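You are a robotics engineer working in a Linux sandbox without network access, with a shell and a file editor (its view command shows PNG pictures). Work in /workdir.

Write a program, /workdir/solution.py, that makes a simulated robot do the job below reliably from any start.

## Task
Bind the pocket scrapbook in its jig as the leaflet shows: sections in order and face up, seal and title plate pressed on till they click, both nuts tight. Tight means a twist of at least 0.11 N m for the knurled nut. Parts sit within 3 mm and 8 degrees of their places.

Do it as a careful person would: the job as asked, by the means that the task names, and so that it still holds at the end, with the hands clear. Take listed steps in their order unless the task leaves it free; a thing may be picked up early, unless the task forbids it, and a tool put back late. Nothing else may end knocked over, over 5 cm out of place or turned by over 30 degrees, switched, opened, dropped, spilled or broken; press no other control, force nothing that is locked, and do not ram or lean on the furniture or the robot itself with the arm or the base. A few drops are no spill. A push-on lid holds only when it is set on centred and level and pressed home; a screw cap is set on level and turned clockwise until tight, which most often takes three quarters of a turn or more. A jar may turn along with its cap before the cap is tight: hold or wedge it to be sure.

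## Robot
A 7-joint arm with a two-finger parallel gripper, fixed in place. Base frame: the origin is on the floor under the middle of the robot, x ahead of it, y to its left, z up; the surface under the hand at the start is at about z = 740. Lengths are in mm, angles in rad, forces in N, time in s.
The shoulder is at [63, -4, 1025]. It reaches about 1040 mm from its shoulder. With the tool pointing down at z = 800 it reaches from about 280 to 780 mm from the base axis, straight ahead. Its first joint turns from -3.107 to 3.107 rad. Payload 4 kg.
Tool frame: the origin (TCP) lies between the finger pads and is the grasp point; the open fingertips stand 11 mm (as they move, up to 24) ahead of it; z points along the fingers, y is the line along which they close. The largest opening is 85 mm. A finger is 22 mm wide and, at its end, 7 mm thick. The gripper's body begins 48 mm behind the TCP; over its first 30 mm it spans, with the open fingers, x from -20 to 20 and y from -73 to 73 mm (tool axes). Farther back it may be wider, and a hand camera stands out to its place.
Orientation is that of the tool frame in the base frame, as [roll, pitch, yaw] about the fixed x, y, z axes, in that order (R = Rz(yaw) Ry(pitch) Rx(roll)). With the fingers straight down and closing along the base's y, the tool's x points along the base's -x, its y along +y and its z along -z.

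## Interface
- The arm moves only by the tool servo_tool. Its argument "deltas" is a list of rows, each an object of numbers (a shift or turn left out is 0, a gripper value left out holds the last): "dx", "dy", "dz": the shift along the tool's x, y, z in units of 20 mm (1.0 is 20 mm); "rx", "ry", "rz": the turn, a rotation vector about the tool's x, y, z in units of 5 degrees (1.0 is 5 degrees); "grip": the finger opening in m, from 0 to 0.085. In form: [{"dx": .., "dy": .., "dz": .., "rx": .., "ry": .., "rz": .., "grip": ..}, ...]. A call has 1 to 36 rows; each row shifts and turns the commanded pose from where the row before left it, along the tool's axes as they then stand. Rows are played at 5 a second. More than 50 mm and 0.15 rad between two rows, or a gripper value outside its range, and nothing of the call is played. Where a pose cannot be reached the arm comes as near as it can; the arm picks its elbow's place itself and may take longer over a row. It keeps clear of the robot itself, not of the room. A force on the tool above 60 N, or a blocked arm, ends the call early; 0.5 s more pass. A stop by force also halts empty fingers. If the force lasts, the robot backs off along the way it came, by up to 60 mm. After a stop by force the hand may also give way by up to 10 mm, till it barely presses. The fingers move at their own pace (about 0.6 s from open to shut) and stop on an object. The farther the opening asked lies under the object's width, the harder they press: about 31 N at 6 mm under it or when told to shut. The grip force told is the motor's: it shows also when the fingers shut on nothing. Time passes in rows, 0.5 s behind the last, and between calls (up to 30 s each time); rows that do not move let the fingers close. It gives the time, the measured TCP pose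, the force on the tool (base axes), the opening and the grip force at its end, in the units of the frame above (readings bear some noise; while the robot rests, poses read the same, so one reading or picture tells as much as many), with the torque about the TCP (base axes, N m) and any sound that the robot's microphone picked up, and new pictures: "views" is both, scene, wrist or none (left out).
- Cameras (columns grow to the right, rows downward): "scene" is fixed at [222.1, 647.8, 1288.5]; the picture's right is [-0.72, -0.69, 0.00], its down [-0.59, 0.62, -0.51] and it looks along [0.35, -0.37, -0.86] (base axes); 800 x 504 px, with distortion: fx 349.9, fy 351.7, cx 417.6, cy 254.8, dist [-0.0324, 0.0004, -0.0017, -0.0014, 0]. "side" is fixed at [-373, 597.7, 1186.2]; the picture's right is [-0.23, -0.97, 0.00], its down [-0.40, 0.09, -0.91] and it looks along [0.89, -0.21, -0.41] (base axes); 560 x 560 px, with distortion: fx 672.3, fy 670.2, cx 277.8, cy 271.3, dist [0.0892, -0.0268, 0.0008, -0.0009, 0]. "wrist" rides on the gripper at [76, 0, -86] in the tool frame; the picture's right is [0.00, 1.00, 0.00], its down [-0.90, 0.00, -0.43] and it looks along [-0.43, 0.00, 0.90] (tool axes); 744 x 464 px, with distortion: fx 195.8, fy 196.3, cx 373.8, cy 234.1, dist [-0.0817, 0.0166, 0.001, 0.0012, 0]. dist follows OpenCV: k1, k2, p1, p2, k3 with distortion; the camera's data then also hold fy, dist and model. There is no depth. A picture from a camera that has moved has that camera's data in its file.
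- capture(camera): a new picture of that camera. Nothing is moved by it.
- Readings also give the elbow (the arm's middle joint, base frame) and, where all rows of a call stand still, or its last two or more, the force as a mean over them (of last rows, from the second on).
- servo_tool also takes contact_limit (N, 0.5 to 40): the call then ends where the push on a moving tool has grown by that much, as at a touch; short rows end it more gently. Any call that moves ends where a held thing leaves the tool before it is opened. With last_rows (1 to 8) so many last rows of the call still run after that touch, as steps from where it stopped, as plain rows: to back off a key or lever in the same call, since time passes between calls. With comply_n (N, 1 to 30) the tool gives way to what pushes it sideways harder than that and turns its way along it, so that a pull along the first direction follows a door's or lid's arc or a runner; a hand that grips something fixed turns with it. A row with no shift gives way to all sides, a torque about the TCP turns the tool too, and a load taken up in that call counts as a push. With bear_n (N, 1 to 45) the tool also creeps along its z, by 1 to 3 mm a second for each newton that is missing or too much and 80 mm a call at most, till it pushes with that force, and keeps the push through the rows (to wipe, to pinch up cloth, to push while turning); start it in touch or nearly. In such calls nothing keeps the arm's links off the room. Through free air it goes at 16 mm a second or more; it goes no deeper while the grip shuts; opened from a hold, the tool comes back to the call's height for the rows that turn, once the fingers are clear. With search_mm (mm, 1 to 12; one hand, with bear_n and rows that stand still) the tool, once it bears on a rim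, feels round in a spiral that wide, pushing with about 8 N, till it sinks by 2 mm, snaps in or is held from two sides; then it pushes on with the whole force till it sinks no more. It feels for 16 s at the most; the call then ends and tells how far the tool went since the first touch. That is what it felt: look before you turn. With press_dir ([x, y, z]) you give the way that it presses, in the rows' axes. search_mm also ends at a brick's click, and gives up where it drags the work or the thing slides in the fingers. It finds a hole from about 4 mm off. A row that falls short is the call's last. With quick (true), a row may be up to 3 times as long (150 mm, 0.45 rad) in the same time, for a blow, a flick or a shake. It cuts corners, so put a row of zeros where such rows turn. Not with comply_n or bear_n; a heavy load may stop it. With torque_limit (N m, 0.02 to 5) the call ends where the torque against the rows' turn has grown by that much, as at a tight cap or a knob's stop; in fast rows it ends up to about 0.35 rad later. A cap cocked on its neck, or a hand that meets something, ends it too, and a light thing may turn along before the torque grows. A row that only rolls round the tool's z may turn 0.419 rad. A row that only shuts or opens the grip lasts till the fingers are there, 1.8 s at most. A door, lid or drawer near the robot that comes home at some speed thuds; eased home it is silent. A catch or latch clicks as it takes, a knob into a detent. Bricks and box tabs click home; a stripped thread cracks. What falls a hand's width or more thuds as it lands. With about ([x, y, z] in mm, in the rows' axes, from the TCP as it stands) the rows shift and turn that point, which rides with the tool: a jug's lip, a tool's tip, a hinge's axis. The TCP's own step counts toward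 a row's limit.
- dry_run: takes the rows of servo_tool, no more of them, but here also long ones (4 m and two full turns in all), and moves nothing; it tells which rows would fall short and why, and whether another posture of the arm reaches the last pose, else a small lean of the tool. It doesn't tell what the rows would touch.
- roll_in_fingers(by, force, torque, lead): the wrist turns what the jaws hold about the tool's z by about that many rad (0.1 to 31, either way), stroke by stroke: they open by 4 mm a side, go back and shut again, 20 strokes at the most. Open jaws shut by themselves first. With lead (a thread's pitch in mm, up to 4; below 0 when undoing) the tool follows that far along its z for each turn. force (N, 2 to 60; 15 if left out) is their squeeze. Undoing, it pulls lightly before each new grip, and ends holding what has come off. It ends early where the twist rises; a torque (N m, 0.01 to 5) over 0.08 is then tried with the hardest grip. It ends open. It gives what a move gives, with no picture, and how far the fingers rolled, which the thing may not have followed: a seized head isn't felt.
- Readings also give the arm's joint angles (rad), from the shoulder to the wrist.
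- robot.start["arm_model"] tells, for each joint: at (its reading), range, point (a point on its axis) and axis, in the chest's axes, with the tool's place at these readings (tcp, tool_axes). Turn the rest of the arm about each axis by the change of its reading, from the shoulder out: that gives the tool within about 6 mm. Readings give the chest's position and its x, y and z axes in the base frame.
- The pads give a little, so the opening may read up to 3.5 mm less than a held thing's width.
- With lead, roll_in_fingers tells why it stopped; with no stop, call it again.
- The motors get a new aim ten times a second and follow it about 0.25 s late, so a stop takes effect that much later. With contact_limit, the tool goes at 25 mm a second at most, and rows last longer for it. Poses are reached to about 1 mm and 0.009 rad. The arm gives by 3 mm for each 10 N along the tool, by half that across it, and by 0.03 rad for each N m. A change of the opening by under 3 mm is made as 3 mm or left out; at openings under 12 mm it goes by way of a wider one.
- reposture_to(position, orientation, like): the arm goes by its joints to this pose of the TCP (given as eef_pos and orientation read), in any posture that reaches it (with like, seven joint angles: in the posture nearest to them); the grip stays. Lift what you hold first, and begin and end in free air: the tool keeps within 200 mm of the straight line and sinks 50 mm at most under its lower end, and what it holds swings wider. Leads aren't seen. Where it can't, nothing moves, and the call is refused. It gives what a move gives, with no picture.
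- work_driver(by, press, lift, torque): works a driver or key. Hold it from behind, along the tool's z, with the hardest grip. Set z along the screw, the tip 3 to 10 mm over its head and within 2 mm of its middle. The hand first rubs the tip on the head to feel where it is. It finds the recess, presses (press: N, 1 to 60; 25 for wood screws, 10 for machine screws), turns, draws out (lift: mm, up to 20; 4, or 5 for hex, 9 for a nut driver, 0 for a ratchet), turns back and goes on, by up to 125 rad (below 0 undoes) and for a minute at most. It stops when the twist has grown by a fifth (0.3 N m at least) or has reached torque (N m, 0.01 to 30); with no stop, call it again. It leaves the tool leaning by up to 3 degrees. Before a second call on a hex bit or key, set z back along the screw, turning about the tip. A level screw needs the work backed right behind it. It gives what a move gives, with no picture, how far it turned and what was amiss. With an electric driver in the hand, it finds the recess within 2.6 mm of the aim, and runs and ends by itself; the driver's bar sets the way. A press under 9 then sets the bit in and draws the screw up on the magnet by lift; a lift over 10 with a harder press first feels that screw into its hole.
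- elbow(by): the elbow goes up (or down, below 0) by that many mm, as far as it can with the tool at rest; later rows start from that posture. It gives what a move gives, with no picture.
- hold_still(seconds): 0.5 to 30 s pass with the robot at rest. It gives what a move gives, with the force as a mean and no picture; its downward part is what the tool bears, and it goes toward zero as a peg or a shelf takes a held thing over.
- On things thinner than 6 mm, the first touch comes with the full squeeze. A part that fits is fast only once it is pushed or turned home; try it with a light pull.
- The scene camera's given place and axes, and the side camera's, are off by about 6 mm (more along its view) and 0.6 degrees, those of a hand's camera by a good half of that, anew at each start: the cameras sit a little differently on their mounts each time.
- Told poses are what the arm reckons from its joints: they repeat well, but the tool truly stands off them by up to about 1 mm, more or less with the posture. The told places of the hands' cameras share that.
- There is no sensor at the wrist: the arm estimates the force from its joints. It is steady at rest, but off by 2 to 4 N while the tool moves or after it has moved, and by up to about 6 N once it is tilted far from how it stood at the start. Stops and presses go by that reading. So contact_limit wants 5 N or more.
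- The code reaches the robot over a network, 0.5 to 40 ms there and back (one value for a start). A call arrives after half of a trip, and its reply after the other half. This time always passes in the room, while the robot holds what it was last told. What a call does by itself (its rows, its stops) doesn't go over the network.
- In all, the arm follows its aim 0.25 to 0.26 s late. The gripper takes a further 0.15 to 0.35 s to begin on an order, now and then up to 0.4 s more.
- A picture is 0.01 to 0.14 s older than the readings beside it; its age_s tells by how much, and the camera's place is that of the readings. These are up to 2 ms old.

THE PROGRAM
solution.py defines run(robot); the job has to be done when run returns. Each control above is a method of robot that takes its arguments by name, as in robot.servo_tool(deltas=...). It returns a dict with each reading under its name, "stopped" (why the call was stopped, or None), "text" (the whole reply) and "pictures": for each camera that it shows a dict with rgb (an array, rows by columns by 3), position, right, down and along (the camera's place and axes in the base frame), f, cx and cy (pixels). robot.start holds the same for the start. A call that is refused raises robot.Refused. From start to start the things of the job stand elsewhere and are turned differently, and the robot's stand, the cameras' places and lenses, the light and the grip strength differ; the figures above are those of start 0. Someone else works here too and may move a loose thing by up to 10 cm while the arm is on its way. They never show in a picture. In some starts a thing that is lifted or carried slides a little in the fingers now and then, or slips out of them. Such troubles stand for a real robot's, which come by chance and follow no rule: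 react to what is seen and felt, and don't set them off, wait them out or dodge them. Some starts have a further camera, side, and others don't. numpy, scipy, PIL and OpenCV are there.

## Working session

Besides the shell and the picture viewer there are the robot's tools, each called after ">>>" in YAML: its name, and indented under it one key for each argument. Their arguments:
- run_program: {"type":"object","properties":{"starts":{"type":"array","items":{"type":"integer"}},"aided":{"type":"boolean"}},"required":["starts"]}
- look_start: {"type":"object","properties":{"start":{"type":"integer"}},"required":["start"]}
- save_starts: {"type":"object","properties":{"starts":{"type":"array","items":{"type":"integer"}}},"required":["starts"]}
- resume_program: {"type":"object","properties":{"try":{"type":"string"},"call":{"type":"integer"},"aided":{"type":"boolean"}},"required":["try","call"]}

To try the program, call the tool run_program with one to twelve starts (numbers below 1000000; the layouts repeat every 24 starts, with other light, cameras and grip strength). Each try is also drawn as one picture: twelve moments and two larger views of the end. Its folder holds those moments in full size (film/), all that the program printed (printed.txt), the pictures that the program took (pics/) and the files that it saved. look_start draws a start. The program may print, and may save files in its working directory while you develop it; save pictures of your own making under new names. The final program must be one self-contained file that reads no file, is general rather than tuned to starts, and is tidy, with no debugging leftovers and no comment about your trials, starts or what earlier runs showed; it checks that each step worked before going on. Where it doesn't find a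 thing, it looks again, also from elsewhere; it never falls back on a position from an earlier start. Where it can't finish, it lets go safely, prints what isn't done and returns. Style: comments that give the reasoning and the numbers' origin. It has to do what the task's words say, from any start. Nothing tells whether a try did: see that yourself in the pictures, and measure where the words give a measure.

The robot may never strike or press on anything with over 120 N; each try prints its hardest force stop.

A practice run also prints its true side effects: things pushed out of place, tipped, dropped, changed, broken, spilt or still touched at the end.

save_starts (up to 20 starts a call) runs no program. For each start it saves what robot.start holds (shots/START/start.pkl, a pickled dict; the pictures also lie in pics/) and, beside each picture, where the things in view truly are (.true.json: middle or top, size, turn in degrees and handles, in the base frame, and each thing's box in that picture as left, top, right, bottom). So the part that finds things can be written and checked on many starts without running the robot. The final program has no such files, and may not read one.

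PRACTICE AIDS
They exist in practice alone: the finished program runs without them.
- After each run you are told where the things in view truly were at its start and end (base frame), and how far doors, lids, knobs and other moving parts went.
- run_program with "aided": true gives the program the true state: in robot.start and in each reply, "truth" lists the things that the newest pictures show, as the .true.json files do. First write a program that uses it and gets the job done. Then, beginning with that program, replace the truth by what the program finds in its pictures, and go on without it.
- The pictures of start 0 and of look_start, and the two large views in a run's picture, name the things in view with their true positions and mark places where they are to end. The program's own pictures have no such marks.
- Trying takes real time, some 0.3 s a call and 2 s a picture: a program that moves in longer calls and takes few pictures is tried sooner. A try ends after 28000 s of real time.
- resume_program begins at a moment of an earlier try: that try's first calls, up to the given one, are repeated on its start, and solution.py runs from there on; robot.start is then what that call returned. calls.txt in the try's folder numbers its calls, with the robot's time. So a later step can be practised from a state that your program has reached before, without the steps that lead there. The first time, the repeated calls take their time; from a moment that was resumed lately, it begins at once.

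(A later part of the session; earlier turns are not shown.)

```bash
cd /workdir && ls src dev | head -200 | tr '\n' ' ' && wc -l src/* && ls runs | tail -20
```

```text
dev: boards.pkl build.sh cache cam.py det.pkl det2_back.pkl det2_board.pkl det2_nut.pkl det2_plate.pkl det2_seal.pkl det2_strip.pkl det_back.pkl det_board.pkl det_nut.pkl det_plate.pkl det_seal.pkl det_strip.pkl drop.py drops.py e1.py e2.py e3.py e4.py e5.py e6.py e7.py e8.py e9.py ex.py feat.npz feat.py feats.pkl g1.py lib.py log.py mont.py mosaic.py mounts.json nuts.json patches.pkl pp.py resume.py sb.sh seg.sh st.py sum.py t1.py t10.py t11.py t12.py t120.py t121.py t122.py t123.py t124.py t125.py t126.py t127.py t128.py t129.py t13.py t130.py t131.py t132.py t133.py t14.py t140.py t141.py t142.py t143.py t144.py t145.py t15.py t150.py t151.py t152.py t153.py t154.py t155.py t156.py t16.py t17.py t18.py t19.py t2.py t20.py t21.py t22.py t23.py t24.py t25.py t26.py t27.py t28.py t29.py t3.py t30.py t31.py t32.py t4.py t40.py t41.py t42.py t43.py t44.py t45.py t46.py t47.py t48.py t5.py t50.py t51.py t52.py t53.py t54.py t55.py t56.py t57.py t58.py t6.py t60.py t61.py t62.py t7.py t70.py t71.py t72.py t73.py t74.py t75.py t8.py t80.py t81.py t82.py t83.py t84.py t85.py t86.py t87.py t88.py t89.py t9.py t90.py t91.py t92.py t93.py t94.py t95.py t96.py t97.py train.py tru.py truth.py xdev.py xlib.py  src: 00_head.py 10_camera.py 15_search.py 20_arm.py 30_parts.py 40_book.py 50_stock.py 57_grasp.py 60_job.py     14 src/00_head.py
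   366 src/10_camera.py
    58 src/15_search.py
   186 src/20_arm.py
   550 src/30_parts.py
    93 src/40_book.py
   271 src/50_stock.py
   163 src/57_grasp.py
   853 src/60_job.py
  2554 total
056_start260
056_start261
057_start250
058_start250
059_start262
059_start263
059_start264
059_start265
059_start266
059_start267
059_start268
059_start269
059_start270
059_start271
059_start272
059_start273
060_start263
060_start266
060_start269
060_start271
```

```bash
cd /workdir && cat src/60_job.py
```

```text
# ---------------------------------------------------------------- the job

OVER_POSTS = JIG_TOP + POST_HEIGHT + 14  # the height at which the empty fingers cross the table
SAG = 15.0  # mm kept under a load; it may slide 7 mm down the pads, and tip as much again
# Places for the TCP in the jig's frame. From 150 mm up the camera shows 300 mm to either side, and from 110 mm
# before the TCP to 185 mm behind it.
RACK_LOOKOUTS = [(-215, -120, 150), (-215, 10, 150), (215, 10, 150), (215, -120, 150)]
LOOKOUTS = [(0, -130, 150), (0, 50, 150), (-270, 50, 160), (-290, -130, 160), (250, -130, 150), (250, 50, 150),
            (0, -60, 230), (-300, -40, 230)]
# From lower down the hand shades what the light burns out.
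LOW_LOOKOUTS = [(x, y, 105) for y, way in ((-190, 1), (-70, -1), (50, 1)) for x in range(-340, 341, 136)[::way]]
FIRST_LOOK = {BACK: (-215, -120, 0), PLATE: (0, -130, 0), SEAL: (0, -130, 0)}  # where the kit lays them out
# Sideways shifts (mm) for further tries at a seat, a little under the 1.3 mm that the posts' cones take up.
# Along the jaws comes first, since they centre a part across.
NUDGES = [(0, 0, 0), (0, 0, 0), (0, -1.1, 0), (0, 1.1, 0), (-1.1, 0, 0), (1.1, 0, 0)]
# The same for a nut, in the tool's axes.
NUT_NUDGES = [0 * UP] + [mm * heading(math.radians(degrees)) for mm, turns in (
    (1.3, (0, 180, 90, 270)), (2.2, (0, 180, 45, 225, 135, 315, 90, 270))) for degrees in turns]
TIGHT = 0.11  # N m
NUT_TORQUE = 1.55 * TIGHT
NUT_PITCH = 1.0  # mm a turn
GATE = 165.0  # mm from its seat, a carried part is clear of the book even if that was moved by 100 mm


class Job:
    def __init__(self, robot):
        self.arm = Arm(robot)
        self.book = self.stock = None
        self.grasp = self.track = None  # the grasp in use, and what was known of the held part
        self.held = self.seen = None  # that part's pose in the tool frame, and its pose as the camera shows it
        self.spin = 0.0  # of its seat
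        self.searched = []  # the places from which the part in work has been looked for
        self.dragged = []  # the pose that a part had before each drag, and the way that it was drawn
        self.book_views = []  # of the book as it is now
        self.wary = True  # whether pictures past the held part are believed when they don't show the book

    # ------------------------------------------------------------ getting about

    def travel(self, goal, **options):
        """With empty fingers: up, across above the posts, and down."""
        tips = box_corners((-FINGER_HALF, FINGER_HALF), (-45, 45), (fingertip(0),))
        corners = [pose.shifted(max(OVER_POSTS - pose(tips)[:, 2].min(), 0) * UP) for pose in (self.arm.aim, goal)]
        if options and corners[0].p[2] > self.arm.aim.p[2] + 10:  # the fingers move only once they are clear
            self.arm.move(corners[0])
        self.arm.move(*corners, goal, **options)

    def lowest(self, tool):
        """The least height of the TCP at which the hand and its load pass this place."""
        part = self.grasp.part
        points = tool(np.vstack([hand_points(round(self.arm.opening)), self.held(part.underside())]))
        # A small part can't tip far. It goes lower over the table, so as not to tumble away if it falls.
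        floor = np.maximum(self.book.height_at(points, 4) + SAG, RAILS + (12 if part.small else Section.thick + SAG))
        return tool.p[2] + (floor - points[:, 2]).max()

    def carry(self, goal):
        """Takes the held part straight to the goal, low over the table and in steps over the book."""
        start = self.arm.aim
        floor = min(start.p[2], goal.p[2])
        corners = [start.at_height(max(self.lowest(start), floor))] * 2
        poses = [corners[-1]] + between(corners[-1], goal, 4.0)
        for before, after in zip(poses, poses[1:]):
            old, new = corners[-1].p[2], max(self.lowest(after), floor)
            if abs(new - old) > 2:  # the arm cuts a step's upper corner unless it rests there
                corners += [(before if new > old else after).at_height(z) for z in (old, max(old, new), new)]
        self.arm.move(*corners, goal.at_height(corners[-1].p[2]), goal)

    def look_from(self, place):
        layout = self.stock.layout if self.stock else self.book.pose
        self.travel(Pose(layout(place), downward(layout.yaw + math.pi / 2)), grip=0)
        return self.arm.look()

    def lookout(self, point, offset=(0, 0, 0)):
        """The place that has the camera 190 mm over the point, so that the fingers hide nothing."""
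        x, y, z = self.stock.layout.local(point) + offset
        return x, min(y - 70, 90), max(z, 0) + 100

    def look_closely(self, point, offset=(0, 0, 0)):
        return self.look_from(self.lookout(point, offset))

    # ------------------------------------------------------------ finding the jig

    def jig_guesses(self, views):
        """Likely poses of the jig, best first. Its y points away from the robot, as the leaflet shows it."""
        fits = []
        for view in views:
            plan = Plan(view, at_height(view.camera.p, JIG_TOP + BRACKET_HEIGHT), 650, 2.0)
            flat = JIG_BRACKETS + JIG_PLATE
            fits += [(plan.score(flat, pose), pose) for pose in plan.matches(flat, half_turn(4), 0.3, 40, 3)]
        poses = [Pose.level(at_height(pose.p, JIG_TOP), pose.yaw) for _, pose in sorted(fits, key=lambda f: -f[0])]
        return [pose.spun(math.pi * (pose.local(SHOULDER)[1] > 0)) for pose in poses
                if 300 < level_gap(pose.p, SHOULDER) < REACH]

    def find_jig(self):
        arm = self.arm
        pictures = arm.robot.start["pictures"]
        views = [View(pictures["scene"]), arm.look()]
        arm.straighten()  # it may start with the elbow swung out, or a joint near its end
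        home = arm.aim
        for roll in (None, 0.0, 1.6, -1.6):
            if roll is not None:
                self.travel(Pose(home.p, downward(bearing(home.p - SHOULDER) + roll)))
                views = [arm.look()]
            for guess in self.jig_guesses(views)[:2]:
                self.book = Book(guess)
                high = self.look_from((0, -60, 200))
                for pose in self.jig_guesses([high])[:1]:
                    if self.calibrate(pose, high):
                        self.stock = Stock(self.book, table_colour(high, self.book.pose))
                        self.stock.note_bare(high)
                        return
        raise Setback("the jig is not in sight")

    def calibrate(self, guess, high):
        """Pictures of the jig from several sides and heights give both its pose and the camera's true mount."""
        fit = Fit([high], jig_shape, guess, (10, 10, 15, 0.002, 0.002, 0.1), (8, 5, 3, 2, 1.5))
        if fit.support < 0.5:
            return False
        away, views = bearing(guess.p - SHOULDER), [high]
        for degrees, height in ((90, 105), (30, 105), (-30, 105), (-90, 105), (-90, 40), (30, 40)):
            self.travel(Pose(guess.p + height * UP, downward(away + math.radians(degrees))), grip=70 * (height < 50))
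            views.append(self.arm.look())
        fit = Fit(views, jig_shape, guess, (10, 10, 0.1, 0.002, 0.002, 0.1), (12, 8, 5, 3, 2, 1.5), np.zeros(6))
        if fit.support < 0.5:
            return False
        self.arm.mount = fit.mount
        self.book.stand_at(fit.pose)
        return True

    # ------------------------------------------------------------ finding parts

    def rests(self, part):
        """The heights that a part may lie on."""
        rests = [TABLE, RAILS] if part is not BACK else [TABLE + 1, RAILS, RAILS + 10]  # it may lie aslant
        if part.perches and self.stock.last_seen and level_gap(self.stock.last_seen.p, self.book.pose.p) < 130:
            rests += list(np.arange(JIG_TOP + self.book.top, JIG_TOP - 5, -12))
            rests += [JIG_TOP + (self.book.top + POST_HEIGHT) / 2] * (not part.small)  # propped on the posts
        return rests

    def survey_boards(self):
        """Sees every board from close by, and again from other sides while it isn't clear which is which."""
        stock = self.stock
        for place in RACK_LOOKOUTS:
            view = self.look_from(place)
            stock.note(view, BOARDS[0], view.camera.p, 260, [RAILS])
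            stock.note_bare(view)
        tracks = stock.named(BOARDS[0]).values()
        for offset in ((0, 0, 0), (-30, 25, 0), (30, 25, 0), (0, 55, 0)):  # the hand's shadow moves along
            for track in sorted(tracks, key=lambda track: -stock.layout.local(track.pose.p)[0]):
                view = self.look_closely(track.pose.p, offset)
                track.strikes += track not in stock.note(view, BOARDS[0], track.pose.p, 130, [RAILS])
            tracks = stock.unclear()
        view = self.look_from(LOOKOUTS[0])
        stock.note(view, PLATE, stock.layout(FIRST_LOOK[PLATE]), 100, [RAILS])
        stock.note_racks()
        for track in stock.named(PLATE).values():
            stock.note_tray(track.pose)

    def find(self, part):
        """The part's form and track. If it has none, looks round where it was last, then all over the table."""
        stock, last = self.stock, self.stock.last_seen
        start = last.p if last else stock.layout(FIRST_LOOK.get(part, (0, 50, 0)))
        places = [self.lookout(start, offset) for offset in ((0, 0, 0), (-60, -25, 0), (60, 25, 0)) if last]
        places += sorted(LOOKOUTS, key=lambda place: level_gap(stock.layout(place), start) + 3 * place[2]) + LOW_LOOKOUTS
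        for place in places:
            if place not in self.searched and not stock.likeliest(part):
                self.searched.append(place)
                view = self.look_from(place)
                for form in (part, *part.upset) if part in stock.disturbed else (part,):
                    stock.note(view, form, view.camera.p, 1.8 * min(place[2], 160), self.rests(form))
        if not stock.likeliest(part):
            self.searched, stock.last_seen = [], last or Pose(start, stock.layout.R)
            stock.start_over(part)
            raise Missing(f"the {part.name} is not in sight")
        return stock.likeliest(part)

    # ------------------------------------------------------------ taking and setting down

    def plan(self, part, track):
        """A grasp for the part; None if there is none, or if three have failed where it lies."""
        if part is STRIP:
            self.stock.note_stand(track.pose)
        relief = Relief(self.stock, track.pose.p)
        return choose_grasp(part, track.pose, self.stock, relief, track.failed) if len(track.failed) < 3 else None

    def glimpse(self, part, track, grasp):
        """A picture from the start of the grasp's way in, if that bears the track out. Otherwise it counts against it."""
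        stock, planned, view = self.stock, track.pose, None
        try:
            if grasp:
                self.travel(grasp.way_in(planned)[0], grip=grasp.opening)
            picture = self.arm.look() if grasp else self.look_closely(planned.p)
            if track in stock.note(picture, part, planned.p, 130, [planned.p[2] - part.thick]):
                view = picture
        finally:  # also where the hand didn't get there
            if view is None:
                track.strikes += 2
                track.failed += [(grasp.over(planned), grasp.opening)] if grasp else []
                stock.last_seen = stock.last_seen or planned
        return view

    def close_in(self, wanted):
        """Comes to 30 mm over the part with a grasp for it. It is looked at anew, for it may have been moved."""
        arm, stock = self.arm, self.stock
        for _ in range(12):
            part, track = self.find(wanted)
            planned, grasp = track.pose, self.plan(part, track)
            views = [self.glimpse(part, track, grasp)]
            if views[0] is None:
                continue
            if stock.likeliest(wanted) != (part, track) or not alike(track.pose, planned, 6, 0.12):
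                continue
            if grasp:
                arm.move(grasp.over(track.pose, 30))
            views.append(arm.look() if grasp else self.look_closely(planned.p, (45, 20, -15)))
            fit = part.locate(views, track.pose)
            track.pose = fit.pose
            if part.small:  # its height is told poorly, but it can't lie under the floor of a rack or of the tray
                floor = min(Relief(stock, fit.pose.p).at(fit.pose.p), TRAY)
                track.pose = fit.pose = fit.pose.along_sight(views[0].camera.p, max(fit.pose.p[2], floor + part.thick))
            if part in BOARDS:
                track.learn(*looks(views[1], fit.pose, stock.table))
            final = self.plan(part, track)
            # A false grip on the book, or a false drag, would do harm, so these take a surer fit.
            harmless = final and self.book.height_at(fit.pose.p) < JIG_TOP + 6
            if fit.quality < part.least + (0 if harmless else 0.18):
                track.strikes += 1
            elif stock.likeliest(wanted) != (part, track):
                continue
            elif not final:
                self.drag(part, track)
            else:
                if not alike(final.over(fit.pose, 30), arm.aim, 25, 0.3):
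                    self.travel(final.way_in(fit.pose)[0], grip=final.opening)
                arm.move(final.over(fit.pose, 30), grip=final.opening)
                return track, final
        raise Setback(f"found no way to take the {wanted.name}")

    def reach_down(self, track, grasp):
        """Lowers the open fingers round the part. False if they land on something too high for a grip."""
        arm, part = self.arm, grasp.part
        arm.settle(grasp.over(track.pose, grasp.stroke + 8), within=0.8)
        growth = fingertip(grasp.width) - fingertip(grasp.opening)  # the fingers reach farther as they shut
        # Pictures tell heights only to 3 mm, so fingertips that may end just over something feel for it.
        beyond = 11 if part.small else (growth + 8) * (grasp.cover < 6 or bool(self.stock.last_seen))
        if part in (PLATE, SEAL) and part not in self.stock.disturbed:
            beyond = 0  # its stand is narrower than itself
        touched = arm.feel(grasp.over(track.pose, -beyond), step=3 if beyond else 5)
        height = track.pose.local(arm.pose.p)[2] - grasp.tool.p[2] + growth  # at which shut fingers would touch
        if part.small:
            if touched and height + grasp.room > 4.5:
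                return False
            track.pose = track.pose.shifted(touched * (height + grasp.room) * UP)
            arm.move(grasp.over(track.pose))
        elif touched or beyond:
            if touched and height > grasp.cover:
                return False
            arm.move(grasp.over(track.pose, touched * max(height + 0.5, min(grasp.room - 4, 0))))
        return True

    def grip_on(self, track, grasp):
        """Shuts the fingers on the part that they stand over. False if they don't get round it."""
        arm = self.arm
< truncated lines 265-542 >
...a picture past the held part shows the book where it was. If not, the hand goes to look for it."""
        fit = self.book.fit([self.past_load(view)], self.book.pose)
        if not self.wary or fit.shown < 0.15 or self.book.bears_out(fit):
            return True
        self.arm.rise(12, step=6)
        self.wary = self.refind_book()
        return False

    # ------------------------------------------------------------ building the book

    def offer(self, part, height, nudge=(0, 0, 0)):
        """Holds the part this high over its seat, lined up with it; returns the tool's pose at the seat."""
        arm, book = self.arm, self.book

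        def seated():
            return self.tool_for(book.seat(part).shifted(book.pose.R @ nudge).spun(self.spin))

        if not self.grasp:
            self.measure_book(part)
            self.fetch(part)
            self.wary, way = True, at_height(seated().p - arm.aim.p, 0)
            if np.linalg.norm(way) > GATE:
                gate = seated().shifted(-GATE * unit(way))
                self.carry(gate.at_height(self.lowest(gate)))
            self.book_is_there(arm.look())
        for _ in range(3):
            self.fetch(part)
            tool = seated().shifted(height * UP)
            self.carry(tool.at_height(max(tool.p[2] + 3, min(self.lowest(tool), tool.p[2] + 8))))
            view = arm.look()
            self.check_hold(view)
            if self.book_is_there(view):
                arm.settle(seated().shifted(height * UP))
                return seated()
        raise Setback("the book doesn't stay in its place")

    def short_of(self, seated):
        return self.arm.pose.p[2] - seated.p[2]

    def lay_back_cover(self):
        arm, book = self.arm, self.book
        for nudge in NUDGES:
            seated = self.offer(BACK, BRACKET_HEIGHT + 3, 0.7 * np.array(nudge))
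            if arm.feel(seated.shifted(-6 * UP), step=2) and self.short_of(seated) < 2.8:
                break
            arm.rise(12)
        else:
            raise Setback("the back cover doesn't go between the brackets")
        self.let_go()
        fit = BACK.fit(self.view_book(BACK), book.seat(BACK), ASKEW)
        # On a bracket's top one side would lie 5 mm high, a tilt of 0.045 at the least.
        if fit.quality < BACK.least or not alike(fit.pose, book.seat(BACK), 2.5, 0.025):
            self.stock.put(BACK, self.track, fit.pose)
            raise Setback("the back cover doesn't lie between the brackets")
        book.layers.append(BACK)
        book.stand_at(fit.pose)

    def slide_on(self, part):
        arm, free = self.arm, POST_HEIGHT - self.book.top
        for nudge in NUDGES:
            seated = self.offer(part, free + 3, nudge)
            # A board that misses one post only turns between the fingers, and too lightly to be felt.
            if arm.feel(seated.shifted((free - 6) * UP), step=2) or self.check_hold(view := arm.look()):
                arm.rise(12, step=6)
                self.check_hold(arm.look())
            elif self.book_is_there(view):
                break
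        else:
            raise Setback(f"the {part.name} doesn't go onto the posts")
        # The fingertips reach under the part, so it slides the last few mm by itself.
        tips = seated(hand_points(round(arm.opening)))[:, 2].min()
        arm.feel(seated.shifted(max(JIG_TOP + self.book.top + 1 - tips, 0) * UP), step=5)
        self.let_go()

    def lies_home(self, part):
        """Whether a board lies flat in the book. One that has stuck on the posts is pushed down."""
        book = self.book
        for _ in range(3):
            views, seat = self.view_book(part), book.seat(part)
            fit = part.on_book(views, seat)
            if fit.support < 0.4 or not book.on_posts(part, fit.pose):
                return False
            if alike(fit.pose, seat, 2.2, 0.05):
                return True
            # The pictures show it stuck, or leave it open whether this is the board beneath.
            height = self.push_down(book.pose((POSTS[0, 0] + 3, 0, book.top + part.thick)), [10])
            if height < 2:
                return height > -0.7 * part.thick
        return False

    def fell_home(self, part):
        """Whether a board that left the fingers over the posts has gone down on them, and not beside them."""
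        book, stock, last = self.book, self.stock, self.stock.last_seen
        if self.grasp or not last or not book.on_posts(part, last):
            return False
        for track in stock.note(self.look_closely(last.p), part, last.p, 130, self.rests(part)):
            if book.on_posts(part, track.pose):
                stock.forget(part, track)
            elif track.quality > 0.68 and stock.likeliest(part) == (part, track):
                return False
        return self.lies_home(part)

    def thread(self, part):
        """Gets a board or the strip onto the posts and down."""
        if not self.fell_home(part):
            self.slide_on(part)
            self.stock.last_seen = self.book.seat(part)
            if not self.lies_home(part):
                self.refind_book()
                raise Setback(f"the {part.name} doesn't lie flat in the book")
        self.book.layers.append(part)

    def touch(self, point):
        """Comes down on a point of the book with shut fingers; returns how much higher they meet it."""
        arm, self.book_views = self.arm, []
        tool = Pose(point + fingertip(0) * UP, downward(bearing(arm.aim.R[:, 0])))
        self.travel(tool.at_height(OVER_POSTS + fingertip(0)), grip=0)
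        arm.feel(tool.shifted(-4 * UP), step=3)
        return self.short_of(tool)

    def push_down(self, point, forces):
        """Presses on a point of the book, harder and harder until a click is heard. Returns what touch does."""
        height = self.touch(point)
        for force in forces:
            if not self.arm.clicked:
                self.arm.bear(force)
        self.arm.rise(15)
        return height

    def look_at_seal(self):
        """The pose of the seal in its frame. With the fingers hanging beside the book, the camera gets near it."""
        seat, R = self.book.seat(SEAL), downward(self.book.pose.yaw + math.pi / 2)
        self.travel(Pose(seat.p + 60 * UP - R @ CAMERA_ON_HAND, R), grip=50)
        view = self.arm.look()
        if SEAL.likeness(view, seat) < 0.5:
            raise Setback("the seal doesn't lie face up in its frame")
        return SEAL.close_up(view, seat)

    def align_seal(self, grasp):
        """Takes the seal again where it lies askew, and turns it by strokes that keep the fingers off the posts."""
        arm, seat = self.arm, self.book.seat(SEAL)
        for _ in range(4):
            pose = self.look_at_seal()
            error = wrap(pose.yaw - seat.yaw)
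            if abs(error) < math.radians(4.5) and level_gap(pose.p, seat.p) < 2.2:
                return
            strokes = math.ceil(abs(error) / math.radians(55)) or 1
            for point in [pose.p] + [seat.p] * (strokes - 1):
                # Higher than before, so that the jaws close on the seal and not on the frame.
                start, end = (grasp.over(Pose.level(p, seat.yaw + way * error / strokes / 2), 3)
                              for p, way in ((point, 1), (seat.p, -1)))
                self.travel(start.shifted(12 * UP), grip=grasp.opening)
                arm.feel(start)
                arm.grip(SEAL.width - 10)
                arm.rise(4)
                arm.settle(end.shifted(4 * UP))
                arm.feel(end, step=2)
                arm.grip(grasp.opening)
        raise Setback("the seal doesn't stay upright in its frame")

    def press_on(self, part):
        """The fingers can't follow an emblem into its frame, so they set it there and then press on its top."""
        arm, book = self.arm, self.book
        for _ in range(3):
            seated = self.offer(part, 6)
            arm.clicked = False
            if arm.feel(seated.shifted(-12 * UP), step=2):
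                break
            arm.rise(26)
        else:
            raise Setback(f"the {part.name} doesn't meet the front cover")
        grasp = self.grasp
        self.let_go()
        self.stock.last_seen = book.seat(part)
        if part is SEAL:
            self.align_seal(grasp)
        self.push_down(book.seat(part).p, (12, 24, 33))  # a push fit takes 30 N at the most
        if not arm.clicked:
            raise Setback(f"the {part.name} doesn't click")
        arm.clicked = False
        book.emblems.append(part)

    def set_nut(self):
        """Sets a nut on the next post, where it drops 5 mm over the cone before its thread takes.

        Once it has dropped it must not be lifted, for it would take the light book along. So the post's tip is first
        felt with the nut's face: that height tells a drop, however the nut sits in the fingers.
        """
        arm, free = self.arm, POST_HEIGHT - self.book.top
        seated = self.offer(NUT, free + 8)
        aside = seated.shifted(seated.R @ (0, 5.3, 0))
        arm.move(aside.shifted((free + 8) * UP))
        if not arm.feel(aside, step=2) or self.short_of(seated) < free - 3.5:
            raise Setback("the nut meets no post")
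        tip = seated.at_height(arm.pose.p[2])
        for nudge in NUT_NUDGES:
            tool = tip.shifted(tip.R @ nudge)
            arm.move(arm.aim.at_height(tip.p[2] + 3))
            arm.settle(tool.shifted(3 * UP))
            if arm.feel(tool.shifted(-free * UP), step=2):
                arm.bear(8)
            if self.short_of(tip) < -8:  # both ends look alike, but wrong way up it slides right down the post
                arm.move(arm.aim.at_height(tip.p[2] + 5), step=3)
                self.set_right()
                raise Setback("the nut's thread doesn't take")
            if self.short_of(tip) < -2.5:
                self.stock.last_seen = arm.pose @ self.held
                self.let_go()
                return
        raise Setback("the nut doesn't go onto its post")

    def round_post(self, point):
        """The tool's pose for turning a nut. The fingers sweep over the seal, which stands 4 mm over the strip."""
        height = JIG_TOP + self.book.top + 7 + fingertip(NUT.width)
        # A stroke turns the hand clockwise by 2.4 rad. Near the last joint's end the hand would wander and tip the book.
        return Pose(at_height(point, height), downward(bearing(point - SHOULDER) + 1.0))

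    def nut_is_on(self):
        """Whether the nut that was last seen over the next post is on it. The jaws tell by its width."""
        arm, last, post = self.arm, self.stock.last_seen, self.book.seat(NUT).p
        if self.grasp or not last or level_gap(last.p, post) > 4:
            return False
        self.push_down(post, [8])
        self.travel(self.round_post(post).shifted(25 * UP), grip=30)
        arm.feel(self.round_post(post), step=5)
        arm.grip(NUT.width - 4)
        found = arm.opening > NUT.width - 2.5
        arm.grip(26)
        return found

    def screw_on_nut(self):
        arm, book, stock = self.arm, self.book, self.stock
        if not self.nut_is_on():
            self.set_nut()
        post, felt = book.seat(NUT).p, stock.last_seen.p
        for _ in range(7):  # it takes six turns
            tool = self.round_post((post + felt) / 2)
            arm.move(arm.aim.at_height(tool.p[2] + 15), step=8)
            arm.raise_elbow()
            arm.move(tool.shifted(15 * UP))
            arm.settle(tool)
            arm.roll(by=10, lead=NUT_PITCH, torque=NUT_TORQUE)
            felt, stopped = arm.pose.p, arm.stopped
            arm.grip(26)  # a stiff nut can leave the jaws shut
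            if stopped:
                break
        slipped_at = re.search(r"at about ([\d.]+) N m", stopped)
        twist = NUT_TORQUE if "torque asked" in stopped else float(slipped_at[1]) if slipped_at else 0.0
        if twist < 1.2 * TIGHT or self.touch(post) > 2.5:
            raise Setback("the nut isn't tight")
        arm.rise(15)
        book.nuts.append(POSTS[len(book.nuts)])
        stock.disturbed.discard(NUT)

    # ------------------------------------------------------------ setbacks

    def recover(self):
        """After a setback: notes where a lost part went, lifts the hand clear, and sets down what it holds."""
        arm, strained, self.book_views = self.arm, self.arm.strained or self.arm.flipped(), []
        if self.grasp and (not self.holding() or "left the tool" in arm.stopped):
            self.stock.last_seen, self.grasp = arm.pose @ self.held, None
        if not self.grasp and arm.reply["grip_force"] > 3:  # jaws that have shut on a post would lift the book
            arm.grip(arm.opening + 10)
        with contextlib.suppress(Setback):
            clear = self.lowest(arm.aim) if self.grasp else OVER_POSTS + fingertip(0)
            arm.feel(arm.aim.at_height(max(clear, arm.aim.p[2])), step=5)
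            if strained:
                arm.move(arm.aim.at_height(SHOULDER[2] - 40))
        if strained or arm.strained:
            arm.straighten()
        if self.grasp:
            self.set_aside()

    def attempt(self, step, *arguments):
        """Tries a step until it works. Returns None then, and otherwise what stood in its way."""
        patience = 12
        while patience > 0:
            try:
                step(*arguments)
                self.stock.last_seen = None
                return None
            except Exception as setback:  # a call that is refused, or a fit with no solution, is one too
                reason = str(setback)
                patience -= 4 if isinstance(setback, Missing) else 1
            for _ in range(3):
                    self.recover()
                    break
        return reason

    def withdraw(self):
        """Lets go of what the hand may still hold, once that rests on something, and lifts the hand clear."""
        with contextlib.suppress(Setback):
            if self.grasp:
                self.arm.feel(self.arm.aim.at_height(TABLE), step=5)
                self.let_go()
        with contextlib.suppress(Setback):
            self.arm.move(self.arm.aim.at_height(max(self.arm.aim.p[2], OVER_POSTS + 100)))


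def run(robot):
    job = Job(robot)
    steps = [("finding the jig", job.find_jig), ("back cover", job.lay_back_cover),
             ("telling the sections apart", job.survey_boards),
             *((board.name, job.thread, board) for board in BOARDS),
             ("title plate", job.press_on, PLATE), ("seal", job.press_on, SEAL), ("brass strip", job.thread, STRIP),
             ("first nut", job.screw_on_nut), ("second nut", job.screw_on_nut)]
    trouble = None
    while steps and not (trouble := job.attempt(*steps[0][1:])):
        steps.pop(0)
    job.withdraw()
    print(f"Stopped, as {trouble}. Not done: {', '.join(step[0] for step in steps)}." if steps else "The scrapbook is bound.")
```

```bash
cd /workdir && sed -n 262,545p src/60_job.py
```

```text
    def grip_on(self, track, grasp):
        """Shuts the fingers on the part that they stand over. False if they don't get round it."""
        arm = self.arm
        track.failed.append((grasp.over(track.pose), grasp.opening))
        if self.reach_down(track, grasp):
            arm.grip(grasp.width - 10)
            if max(grasp.width - 3.5, 1) < arm.opening < grasp.part.width + 2:
                return True
            arm.grip(grasp.opening)
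            self.stock.disturbed.add(grasp.part)  # it may have rolled over between the jaws
        arm.move(grasp.over(track.pose, 40), step=15)
        return False

    def lift(self, track, grasp):
        arm, stock, part = self.arm, self.stock, grasp.part
        self.searched = []
        self.grasp, self.track, self.held = grasp, track, arm.pose.inverse() @ track.pose
        self.held.p[1] = grasp.tool.inverse().p[1]  # the jaws centre it
        self.seen = self.held
        stock.forget(part, track)
        if part is PLATE and part not in stock.disturbed:
            stock.note_tray(track.pose)
        stock.disturbed.add(part)
        self.check_hold(arm.look(), first=True)
        arm.move(arm.aim.at_height(max(self.lowest(arm.aim), arm.aim.p[2] + 8)), step=10)

    def take(self, part):
        for _ in range(8):
            track, grasp = self.close_in(part)
            if self.grip_on(track, grasp):
                return self.lift(track, grasp)
        track.strikes += 1
        raise Setback(f"the fingers don't get round the {part.name}")

    def holding(self):
        return self.grasp is not None and self.arm.opening > self.grasp.width - 6

    def check_hold(self, view, first=False):
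        """Sees how the part sits in the fingers. True if it has slid along them or turned between them."""
        arm, part = self.arm, self.grasp.part
        if not self.holding():
            raise Setback(f"the {part.name} has left the fingers")
        before, pads = arm.pose @ self.seen, self.seen.local((0, 0, fingertip(part.width) - 8))
        fit = steady = part.fit([view], before, JUST_GRIPPED if first else UNMOVED, NEARBY[not first:])
        for gain in (0.15, 0.05):  # the second search goes on from where the first ended
            moved = part.in_jaws(view, before if fit is steady else fit.pose, self.grasp.side, pads)
            if moved.support < fit.support + gain:
                break
            fit = moved
        if fit.support < 0.4:
            if part.small or part.lean:  # the fingers shade or hide it, and it can't be far off while they hold it
                return False
            raise Setback(f"the {part.name} sits askew in the fingers")
        seen = arm.pose.inverse() @ fit.pose
        # The camera sees a held part from the side. A small one was better seen from above, before the grip.
        if fit is not steady or (not part.small and (first or not alike(fit.pose, before, 1.0, 0.02))):
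            self.held, self.seen = seen @ self.seen.inverse() @ self.held, seen
        elif first:
            self.seen = seen
        return not alike(fit.pose, before, 1.5, 0.03)

    def tool_for(self, pose):
        return pose @ self.held.inverse()

    def let_go(self):
        opening, self.grasp = self.grasp.opening, None
        self.arm.grip(opening)

    def spare_places(self):
        """Level poses for the held part with nothing near them: on the racks first, and the nearest first."""
        part, stock = self.grasp.part, self.stock
        rest = RAILS if part.half[1] > 40 else RACK_FLOOR  # a shorter part fits between a row's rails
        racks = [rack.at_height(rest + part.thick) @ Pose(slot) for rack in stock.racks for slot in RACK_SLOTS]
        table = [Pose.level(at_height(point, TABLE + part.thick), stock.layout.yaw) for point in stock.bare]
        taken = [track.pose.p for _, track in stock.lying()]
        for poses in (racks, table):
            for pose in sorted(poses, key=lambda pose: level_gap(pose.p, self.arm.pose.p)):
                if (all(level_gap(pose.p, point) > 75 for point in taken)
                        and not self.book.height_at(pose(part.underside()), 20).any()):
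                    yield pose

    def put_down(self, pose):
        arm, tool = self.arm, self.tool_for(pose)
        self.carry(tool.at_height(max(self.lowest(tool), tool.p[2] + 5)))
        arm.feel(tool.shifted(-4 * UP), step=4)
        self.let_go()
        arm.rise(30)

    def set_aside(self):
        """Sets the held part down, best where an upright hand can take it to the book."""
        part, stock = self.grasp.part, self.stock
        spins = (0.0, math.pi) if len(part.spins) <= 2 else part.spins[::3]
        poses = (pose.spun(spin) for pose in self.spare_places() for spin in spins)
        poses = list(itertools.islice((pose for pose in poses if in_reach(self.tool_for(pose))
                                       and in_reach(self.tool_for(pose).shifted(30 * UP))), 150))
        # It may come to lie a little farther off than meant.
        farther = [pose.shifted(8 * unit(at_height(pose.p - SHOULDER, 0))) for pose in poses]
        handy = (pose for pose, far in zip(poses, farther) if choose_grasp(part, far, stock, Relief(stock, far.p), most=25))
        pose = next(handy, poses[0] if poses else self.track.pose)
        self.put_down(pose)
        stock.put(part, self.track, pose)

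    def fits_book(self):
        """Finds the turn of the held part's seat that the wrist can reach. False if the grip doesn't allow any."""
        part, seat = self.grasp.part, self.book.seat(self.grasp.part)
        spun = self.grasp.spin_for(seat)
        if spun is None:
            return False
        self.spin, tool = spun.yaw - seat.yaw, self.tool_for(spun)
        tips = spun.local(tool((0, 0, fingertip(part.width))))[2] + part.thick
        leans = np.degrees(np.abs(stance(tool)[1][:2]))
        return all(leans < (part.most_roll + 3, part.most_pitch + 4)) and (tips > -2 or not part.small)

    def fetch(self, part):
        """Gets the part into an upright hand, if need be by setting it down and taking it again."""
        for _ in range(4):
            if not self.grasp:
                self.take(part)
            if self.grasp.part is not part:
                self.set_right()
            elif self.fits_book():
                return
            else:
                self.set_aside()
        raise Setback(f"found no grip on the {part.name} that fits into the book")

    def roomy_place(self, lean, *other_holds):
        """A pose for the held part at a spare place, turned by lean, that leaves the hand room with each hold."""
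        part, opening = self.grasp.part, self.grasp.opening
        points = hand_points(opening)
        body = points[points[:, 2] < -40]
        for place in self.spare_places():
            relief, away = Relief(self.stock, place.p), bearing(place.p - SHOULDER)
            for degrees, sense in itertools.product(either_way(30, 60, 90, 120), (-1, 1)):
                R = turn((away + math.radians(degrees)) * UP) @ turn(sense * np.r_[lean, 0]) @ turn(-self.grasp.side * UP)
                pose = Pose(place.p, R).shifted(relief.depth(Pose(place.p, R)(part.corners())) * UP)
                tools = [pose @ hold for hold in (self.held.inverse(), *other_holds)]
                # The fingers may touch down. The body keeps 5 mm over all, and over the rim that the table may have.
                lift = max(0.0, *(max(relief.depth(tool(points)), relief.depth(tool(body)) + 5,
                                      RAILS + 5 - tool(body)[:, 2].min()) for tool in tools))
                tools = [tool.shifted(lift * UP) for tool in tools]
                # A leaning part may fall the last bit, as it has to fall over anyway.
                if (lift < (17 if any(lean) else 1) and crowding(tools, opening, place.p, self.stock, 0) < 20
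                        and all(in_reach(tool.shifted(rise * UP)) for tool in tools for rise in (0, 40))):
                    return pose.shifted(lift * UP)
        raise Setback(f"found no place to turn the {part.name}")

    def set_right(self):
        """Sets a part that has fallen the wrong way up down at such a lean that it falls the right way."""
        form, track = self.grasp.part, self.track
        if max(form.lean) > 1.3:  # over the table the hand leans by 1.3 rad at most, and by 0.7 toward its camera
            grasp, pose = Grasp(form, self.grasp.side, -40, 0, 0, form.slack), next(self.spare_places(), track.pose)
            grasp.keep_clear(pose, Relief(self.stock, pose.p))
            pose = self.roomy_place((0, 0), grasp.tool)
            self.put_down(pose)
            self.stock.put(form, track, pose)
            self.arm.move(grasp.over(pose, 30))
            if not self.grip_on(track, grasp):
                return
            self.lift(track, grasp)
        pose = self.roomy_place(form.lean)
        self.put_down(pose)
        self.stock.last_seen = pose
        self.arm.rise(120)
        self.arm.straighten()

    def drag_ends(self, part, pose, relief):
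        """The poses to which the part can slide without pushing anything, first those where it can be taken."""
        stock, ends, others = self.stock, [], []
        here = stock.layout.local(pose.p)[1]
        # As a last resort it may brush along an edge, which guides it.
        for eighth, (inset, cost) in itertools.product(range(8), ((2.5, 0), (max(0.3 * min(part.half), 5), 200))):
            way = heading(pose.yaw + eighth * math.pi / 4)
            if any(alike(pose, start, part.spacing / 2, 0.2) and way @ unit(tried) > 0.9 for start, tried in self.dragged):
                continue
            for end in list(relief.slide(part, pose, way, inset))[4::5]:
                if min(here - 15, -110) < stock.layout.local(end.p)[1] < max(here + 15, 130):  # well on the table
                    ends.append((cost + level_gap(end.p, pose.p) + 30 * (eighth % 4 > 0) + 400 * end.tilt, end))
        for _, end in sorted(ends, key=lambda pair: pair[0]):
            if choose_grasp(part, end, stock, relief, most=90):
                yield end
            else:
                others.append(end)
        yield from sorted(others, key=lambda end: 400 * end.tilt + level_gap(end.p, SHOULDER) / 4)

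    def wipe_for(self, part, pose, end, opening, relief):
        """The tool's pose with the fingertips on the part, from where they can draw it to end; None if there is none."""
        way = at_height(end.p - pose.p, 0)
        # Pressed near its high edge, a leaning part would take along what it leans on.
        spots = [-unit(pose.R[2] * (1, 1, 0))] * (pose.tilt > 0.04) + [np.zeros(3), unit(way) @ pose.R]
        spots += [heading(angle) for angle in 2 * half_turn(45)] * part.small
        yaws = [bearing(pose.p - SHOULDER), *(pose.yaw + 2 * half_turn(45))]  # in a gap, the fingers line up with it
        for yaw, spot, degrees in itertools.product(yaws, spots, range(0, 51, 10)):
            spot, R = 0.6 * spot * (*part.half, 0), downward(yaw) @ turn((0, math.radians(degrees), 0))
            start = Pose(pose(spot) - R @ (-FINGER_HALF * (degrees > 0), 0, fingertip(opening)), R)
            shifts = [50 * UP, end(spot) - pose(spot), *np.linspace(0, way, round(np.linalg.norm(way) / 12) + 1)]
            tools = [start.shifted(shift) for shift in shifts]
            if all(map(in_reach, tools)) and crowding(tools[:3], opening, pose(spot), self.stock, 5) < 20:
                hand = np.vstack([tool(hand_points(opening)) for tool in tools])
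                # A touch from the side is enough to tip the book, so the hand keeps 5 mm off it.
                if (relief.depth(hand) < (1.5 if part.small else 10)
                        and np.all(self.book.height_at(hand, 5) <= np.maximum(hand[:, 2], JIG_TOP + BRACKET_HEIGHT))):
                    return start
        return None

    def drag(self, part, track):
        """Draws a part that no grasp gets at to where one does, by fingertips pressed on its face."""
        arm, stock, pose = self.arm, self.stock, track.pose
        opening, relief = 20 if min(part.half) > 20 else 0, Relief(stock, pose.p)
        on_book = part.small and self.book.height_at(pose.p)  # the light book would slide along
        for end in () if on_book else self.drag_ends(part, pose, relief):
            if start := self.wipe_for(part, pose, end, opening, relief):
                way = at_height(end.p - pose.p, 0)
                self.dragged.append((pose, way))
                self.travel(start.shifted(50 * UP), grip=opening)
                # Fingers that stop much higher than the part was seen have met something else.
                if arm.feel(start.shifted(-12 * UP), step=4) and self.short_of(start) < (4 if part.small else 10):
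                    arm.wipe(way, 9.0)
                arm.rise(30)
                stock.forget(part, track)
                stock.last_seen, self.searched = end, []
                return
        track.strikes += 1
        track.failed.clear()

    # ------------------------------------------------------------ keeping track of the book

    def placing_poses(self, part):
        """Poses over the book with the hand turned as it is when it sets this part."""
        book = self.book.pose
        return [Pose(at_height(book.p, OVER_POSTS + 20), book.R @ downward(side)) for side in part.sides]

    def view_book(self, part):
        """Looks at the book from two sides. With the hand turned as it is for the part, the arm's errors cancel."""
        arm, poses = self.arm, self.placing_poses(part)
        if any(alike(arm.aim.at_height(pose.p[2]), pose, 45, 0.6) for pose in poses) and arm.opening > 20:
            arm.move(arm.aim.at_height(poses[0].p[2]), step=20)
        else:
            self.travel(min(poses, key=lambda pose: abs(stance(pose)[0])), grip=70)
        first = arm.look()
        aside = min((arm.aim.R[:, 1], -arm.aim.R[:, 1]), key=lambda way: way @ self.book.pose.R @ (1, 1, 0))
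        arm.move(arm.aim.shifted(45 * aside - 30 * arm.aim.R[:, 0]))
        self.book_views = [first, arm.look()]
        return self.book_views

    def measure_book(self, part):
        book = self.book
        for _ in range(2):
            if not any(alike(view.tool, pose, 45, 0.6) for view in self.book_views for pose in self.placing_poses(part)):
                self.view_book(part)
            fit = book.fit(self.book_views, book.pose)
            if book.bears_out(fit):
                book.stand_at(fit.pose)
                return
            self.refind_book()

    def past_load(self, view):
        if self.grasp:
            view.blank((self.arm.pose @ self.held)(self.grasp.part.corners()))
        return view

    def refind_book(self):
        """Looks for the book from high up and from two sides. True if someone has moved it."""
        arm, book = self.arm, self.book
        before, R = book.pose, arm.aim.R if self.grasp else downward(book.pose.yaw + math.pi / 2)
        self.book_views = []
        for height in (OVER_POSTS + 55, OVER_POSTS + 55, OVER_POSTS + 130):
            arm.move(arm.aim.at_height(height))
            expected, views = book.pose, []
            for side in (-50, 50):
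                arm.move(Pose(at_height(expected.p + R @ (-85, side, 0), height), R))
                views.append(self.past_load(arm.look()))
            fit = book.search(views)
            if fit.support > 0.5:
                book.stand_at(fit.pose)
                if level_gap(fit.pose.p, expected.p) < 15:
                    return not alike(book.pose, before, 3, 0.04)
        raise Setback("the book is not in sight")

    def book_is_there(self, view):
        """Whether a picture past the held part shows the book where it was. If not, the hand goes to look for it."""
        fit = self.book.fit([self.past_load(view)], self.book.pose)
        if not self.wary or fit.shown < 0.15 or self.book.bears_out(fit):
            return True
```

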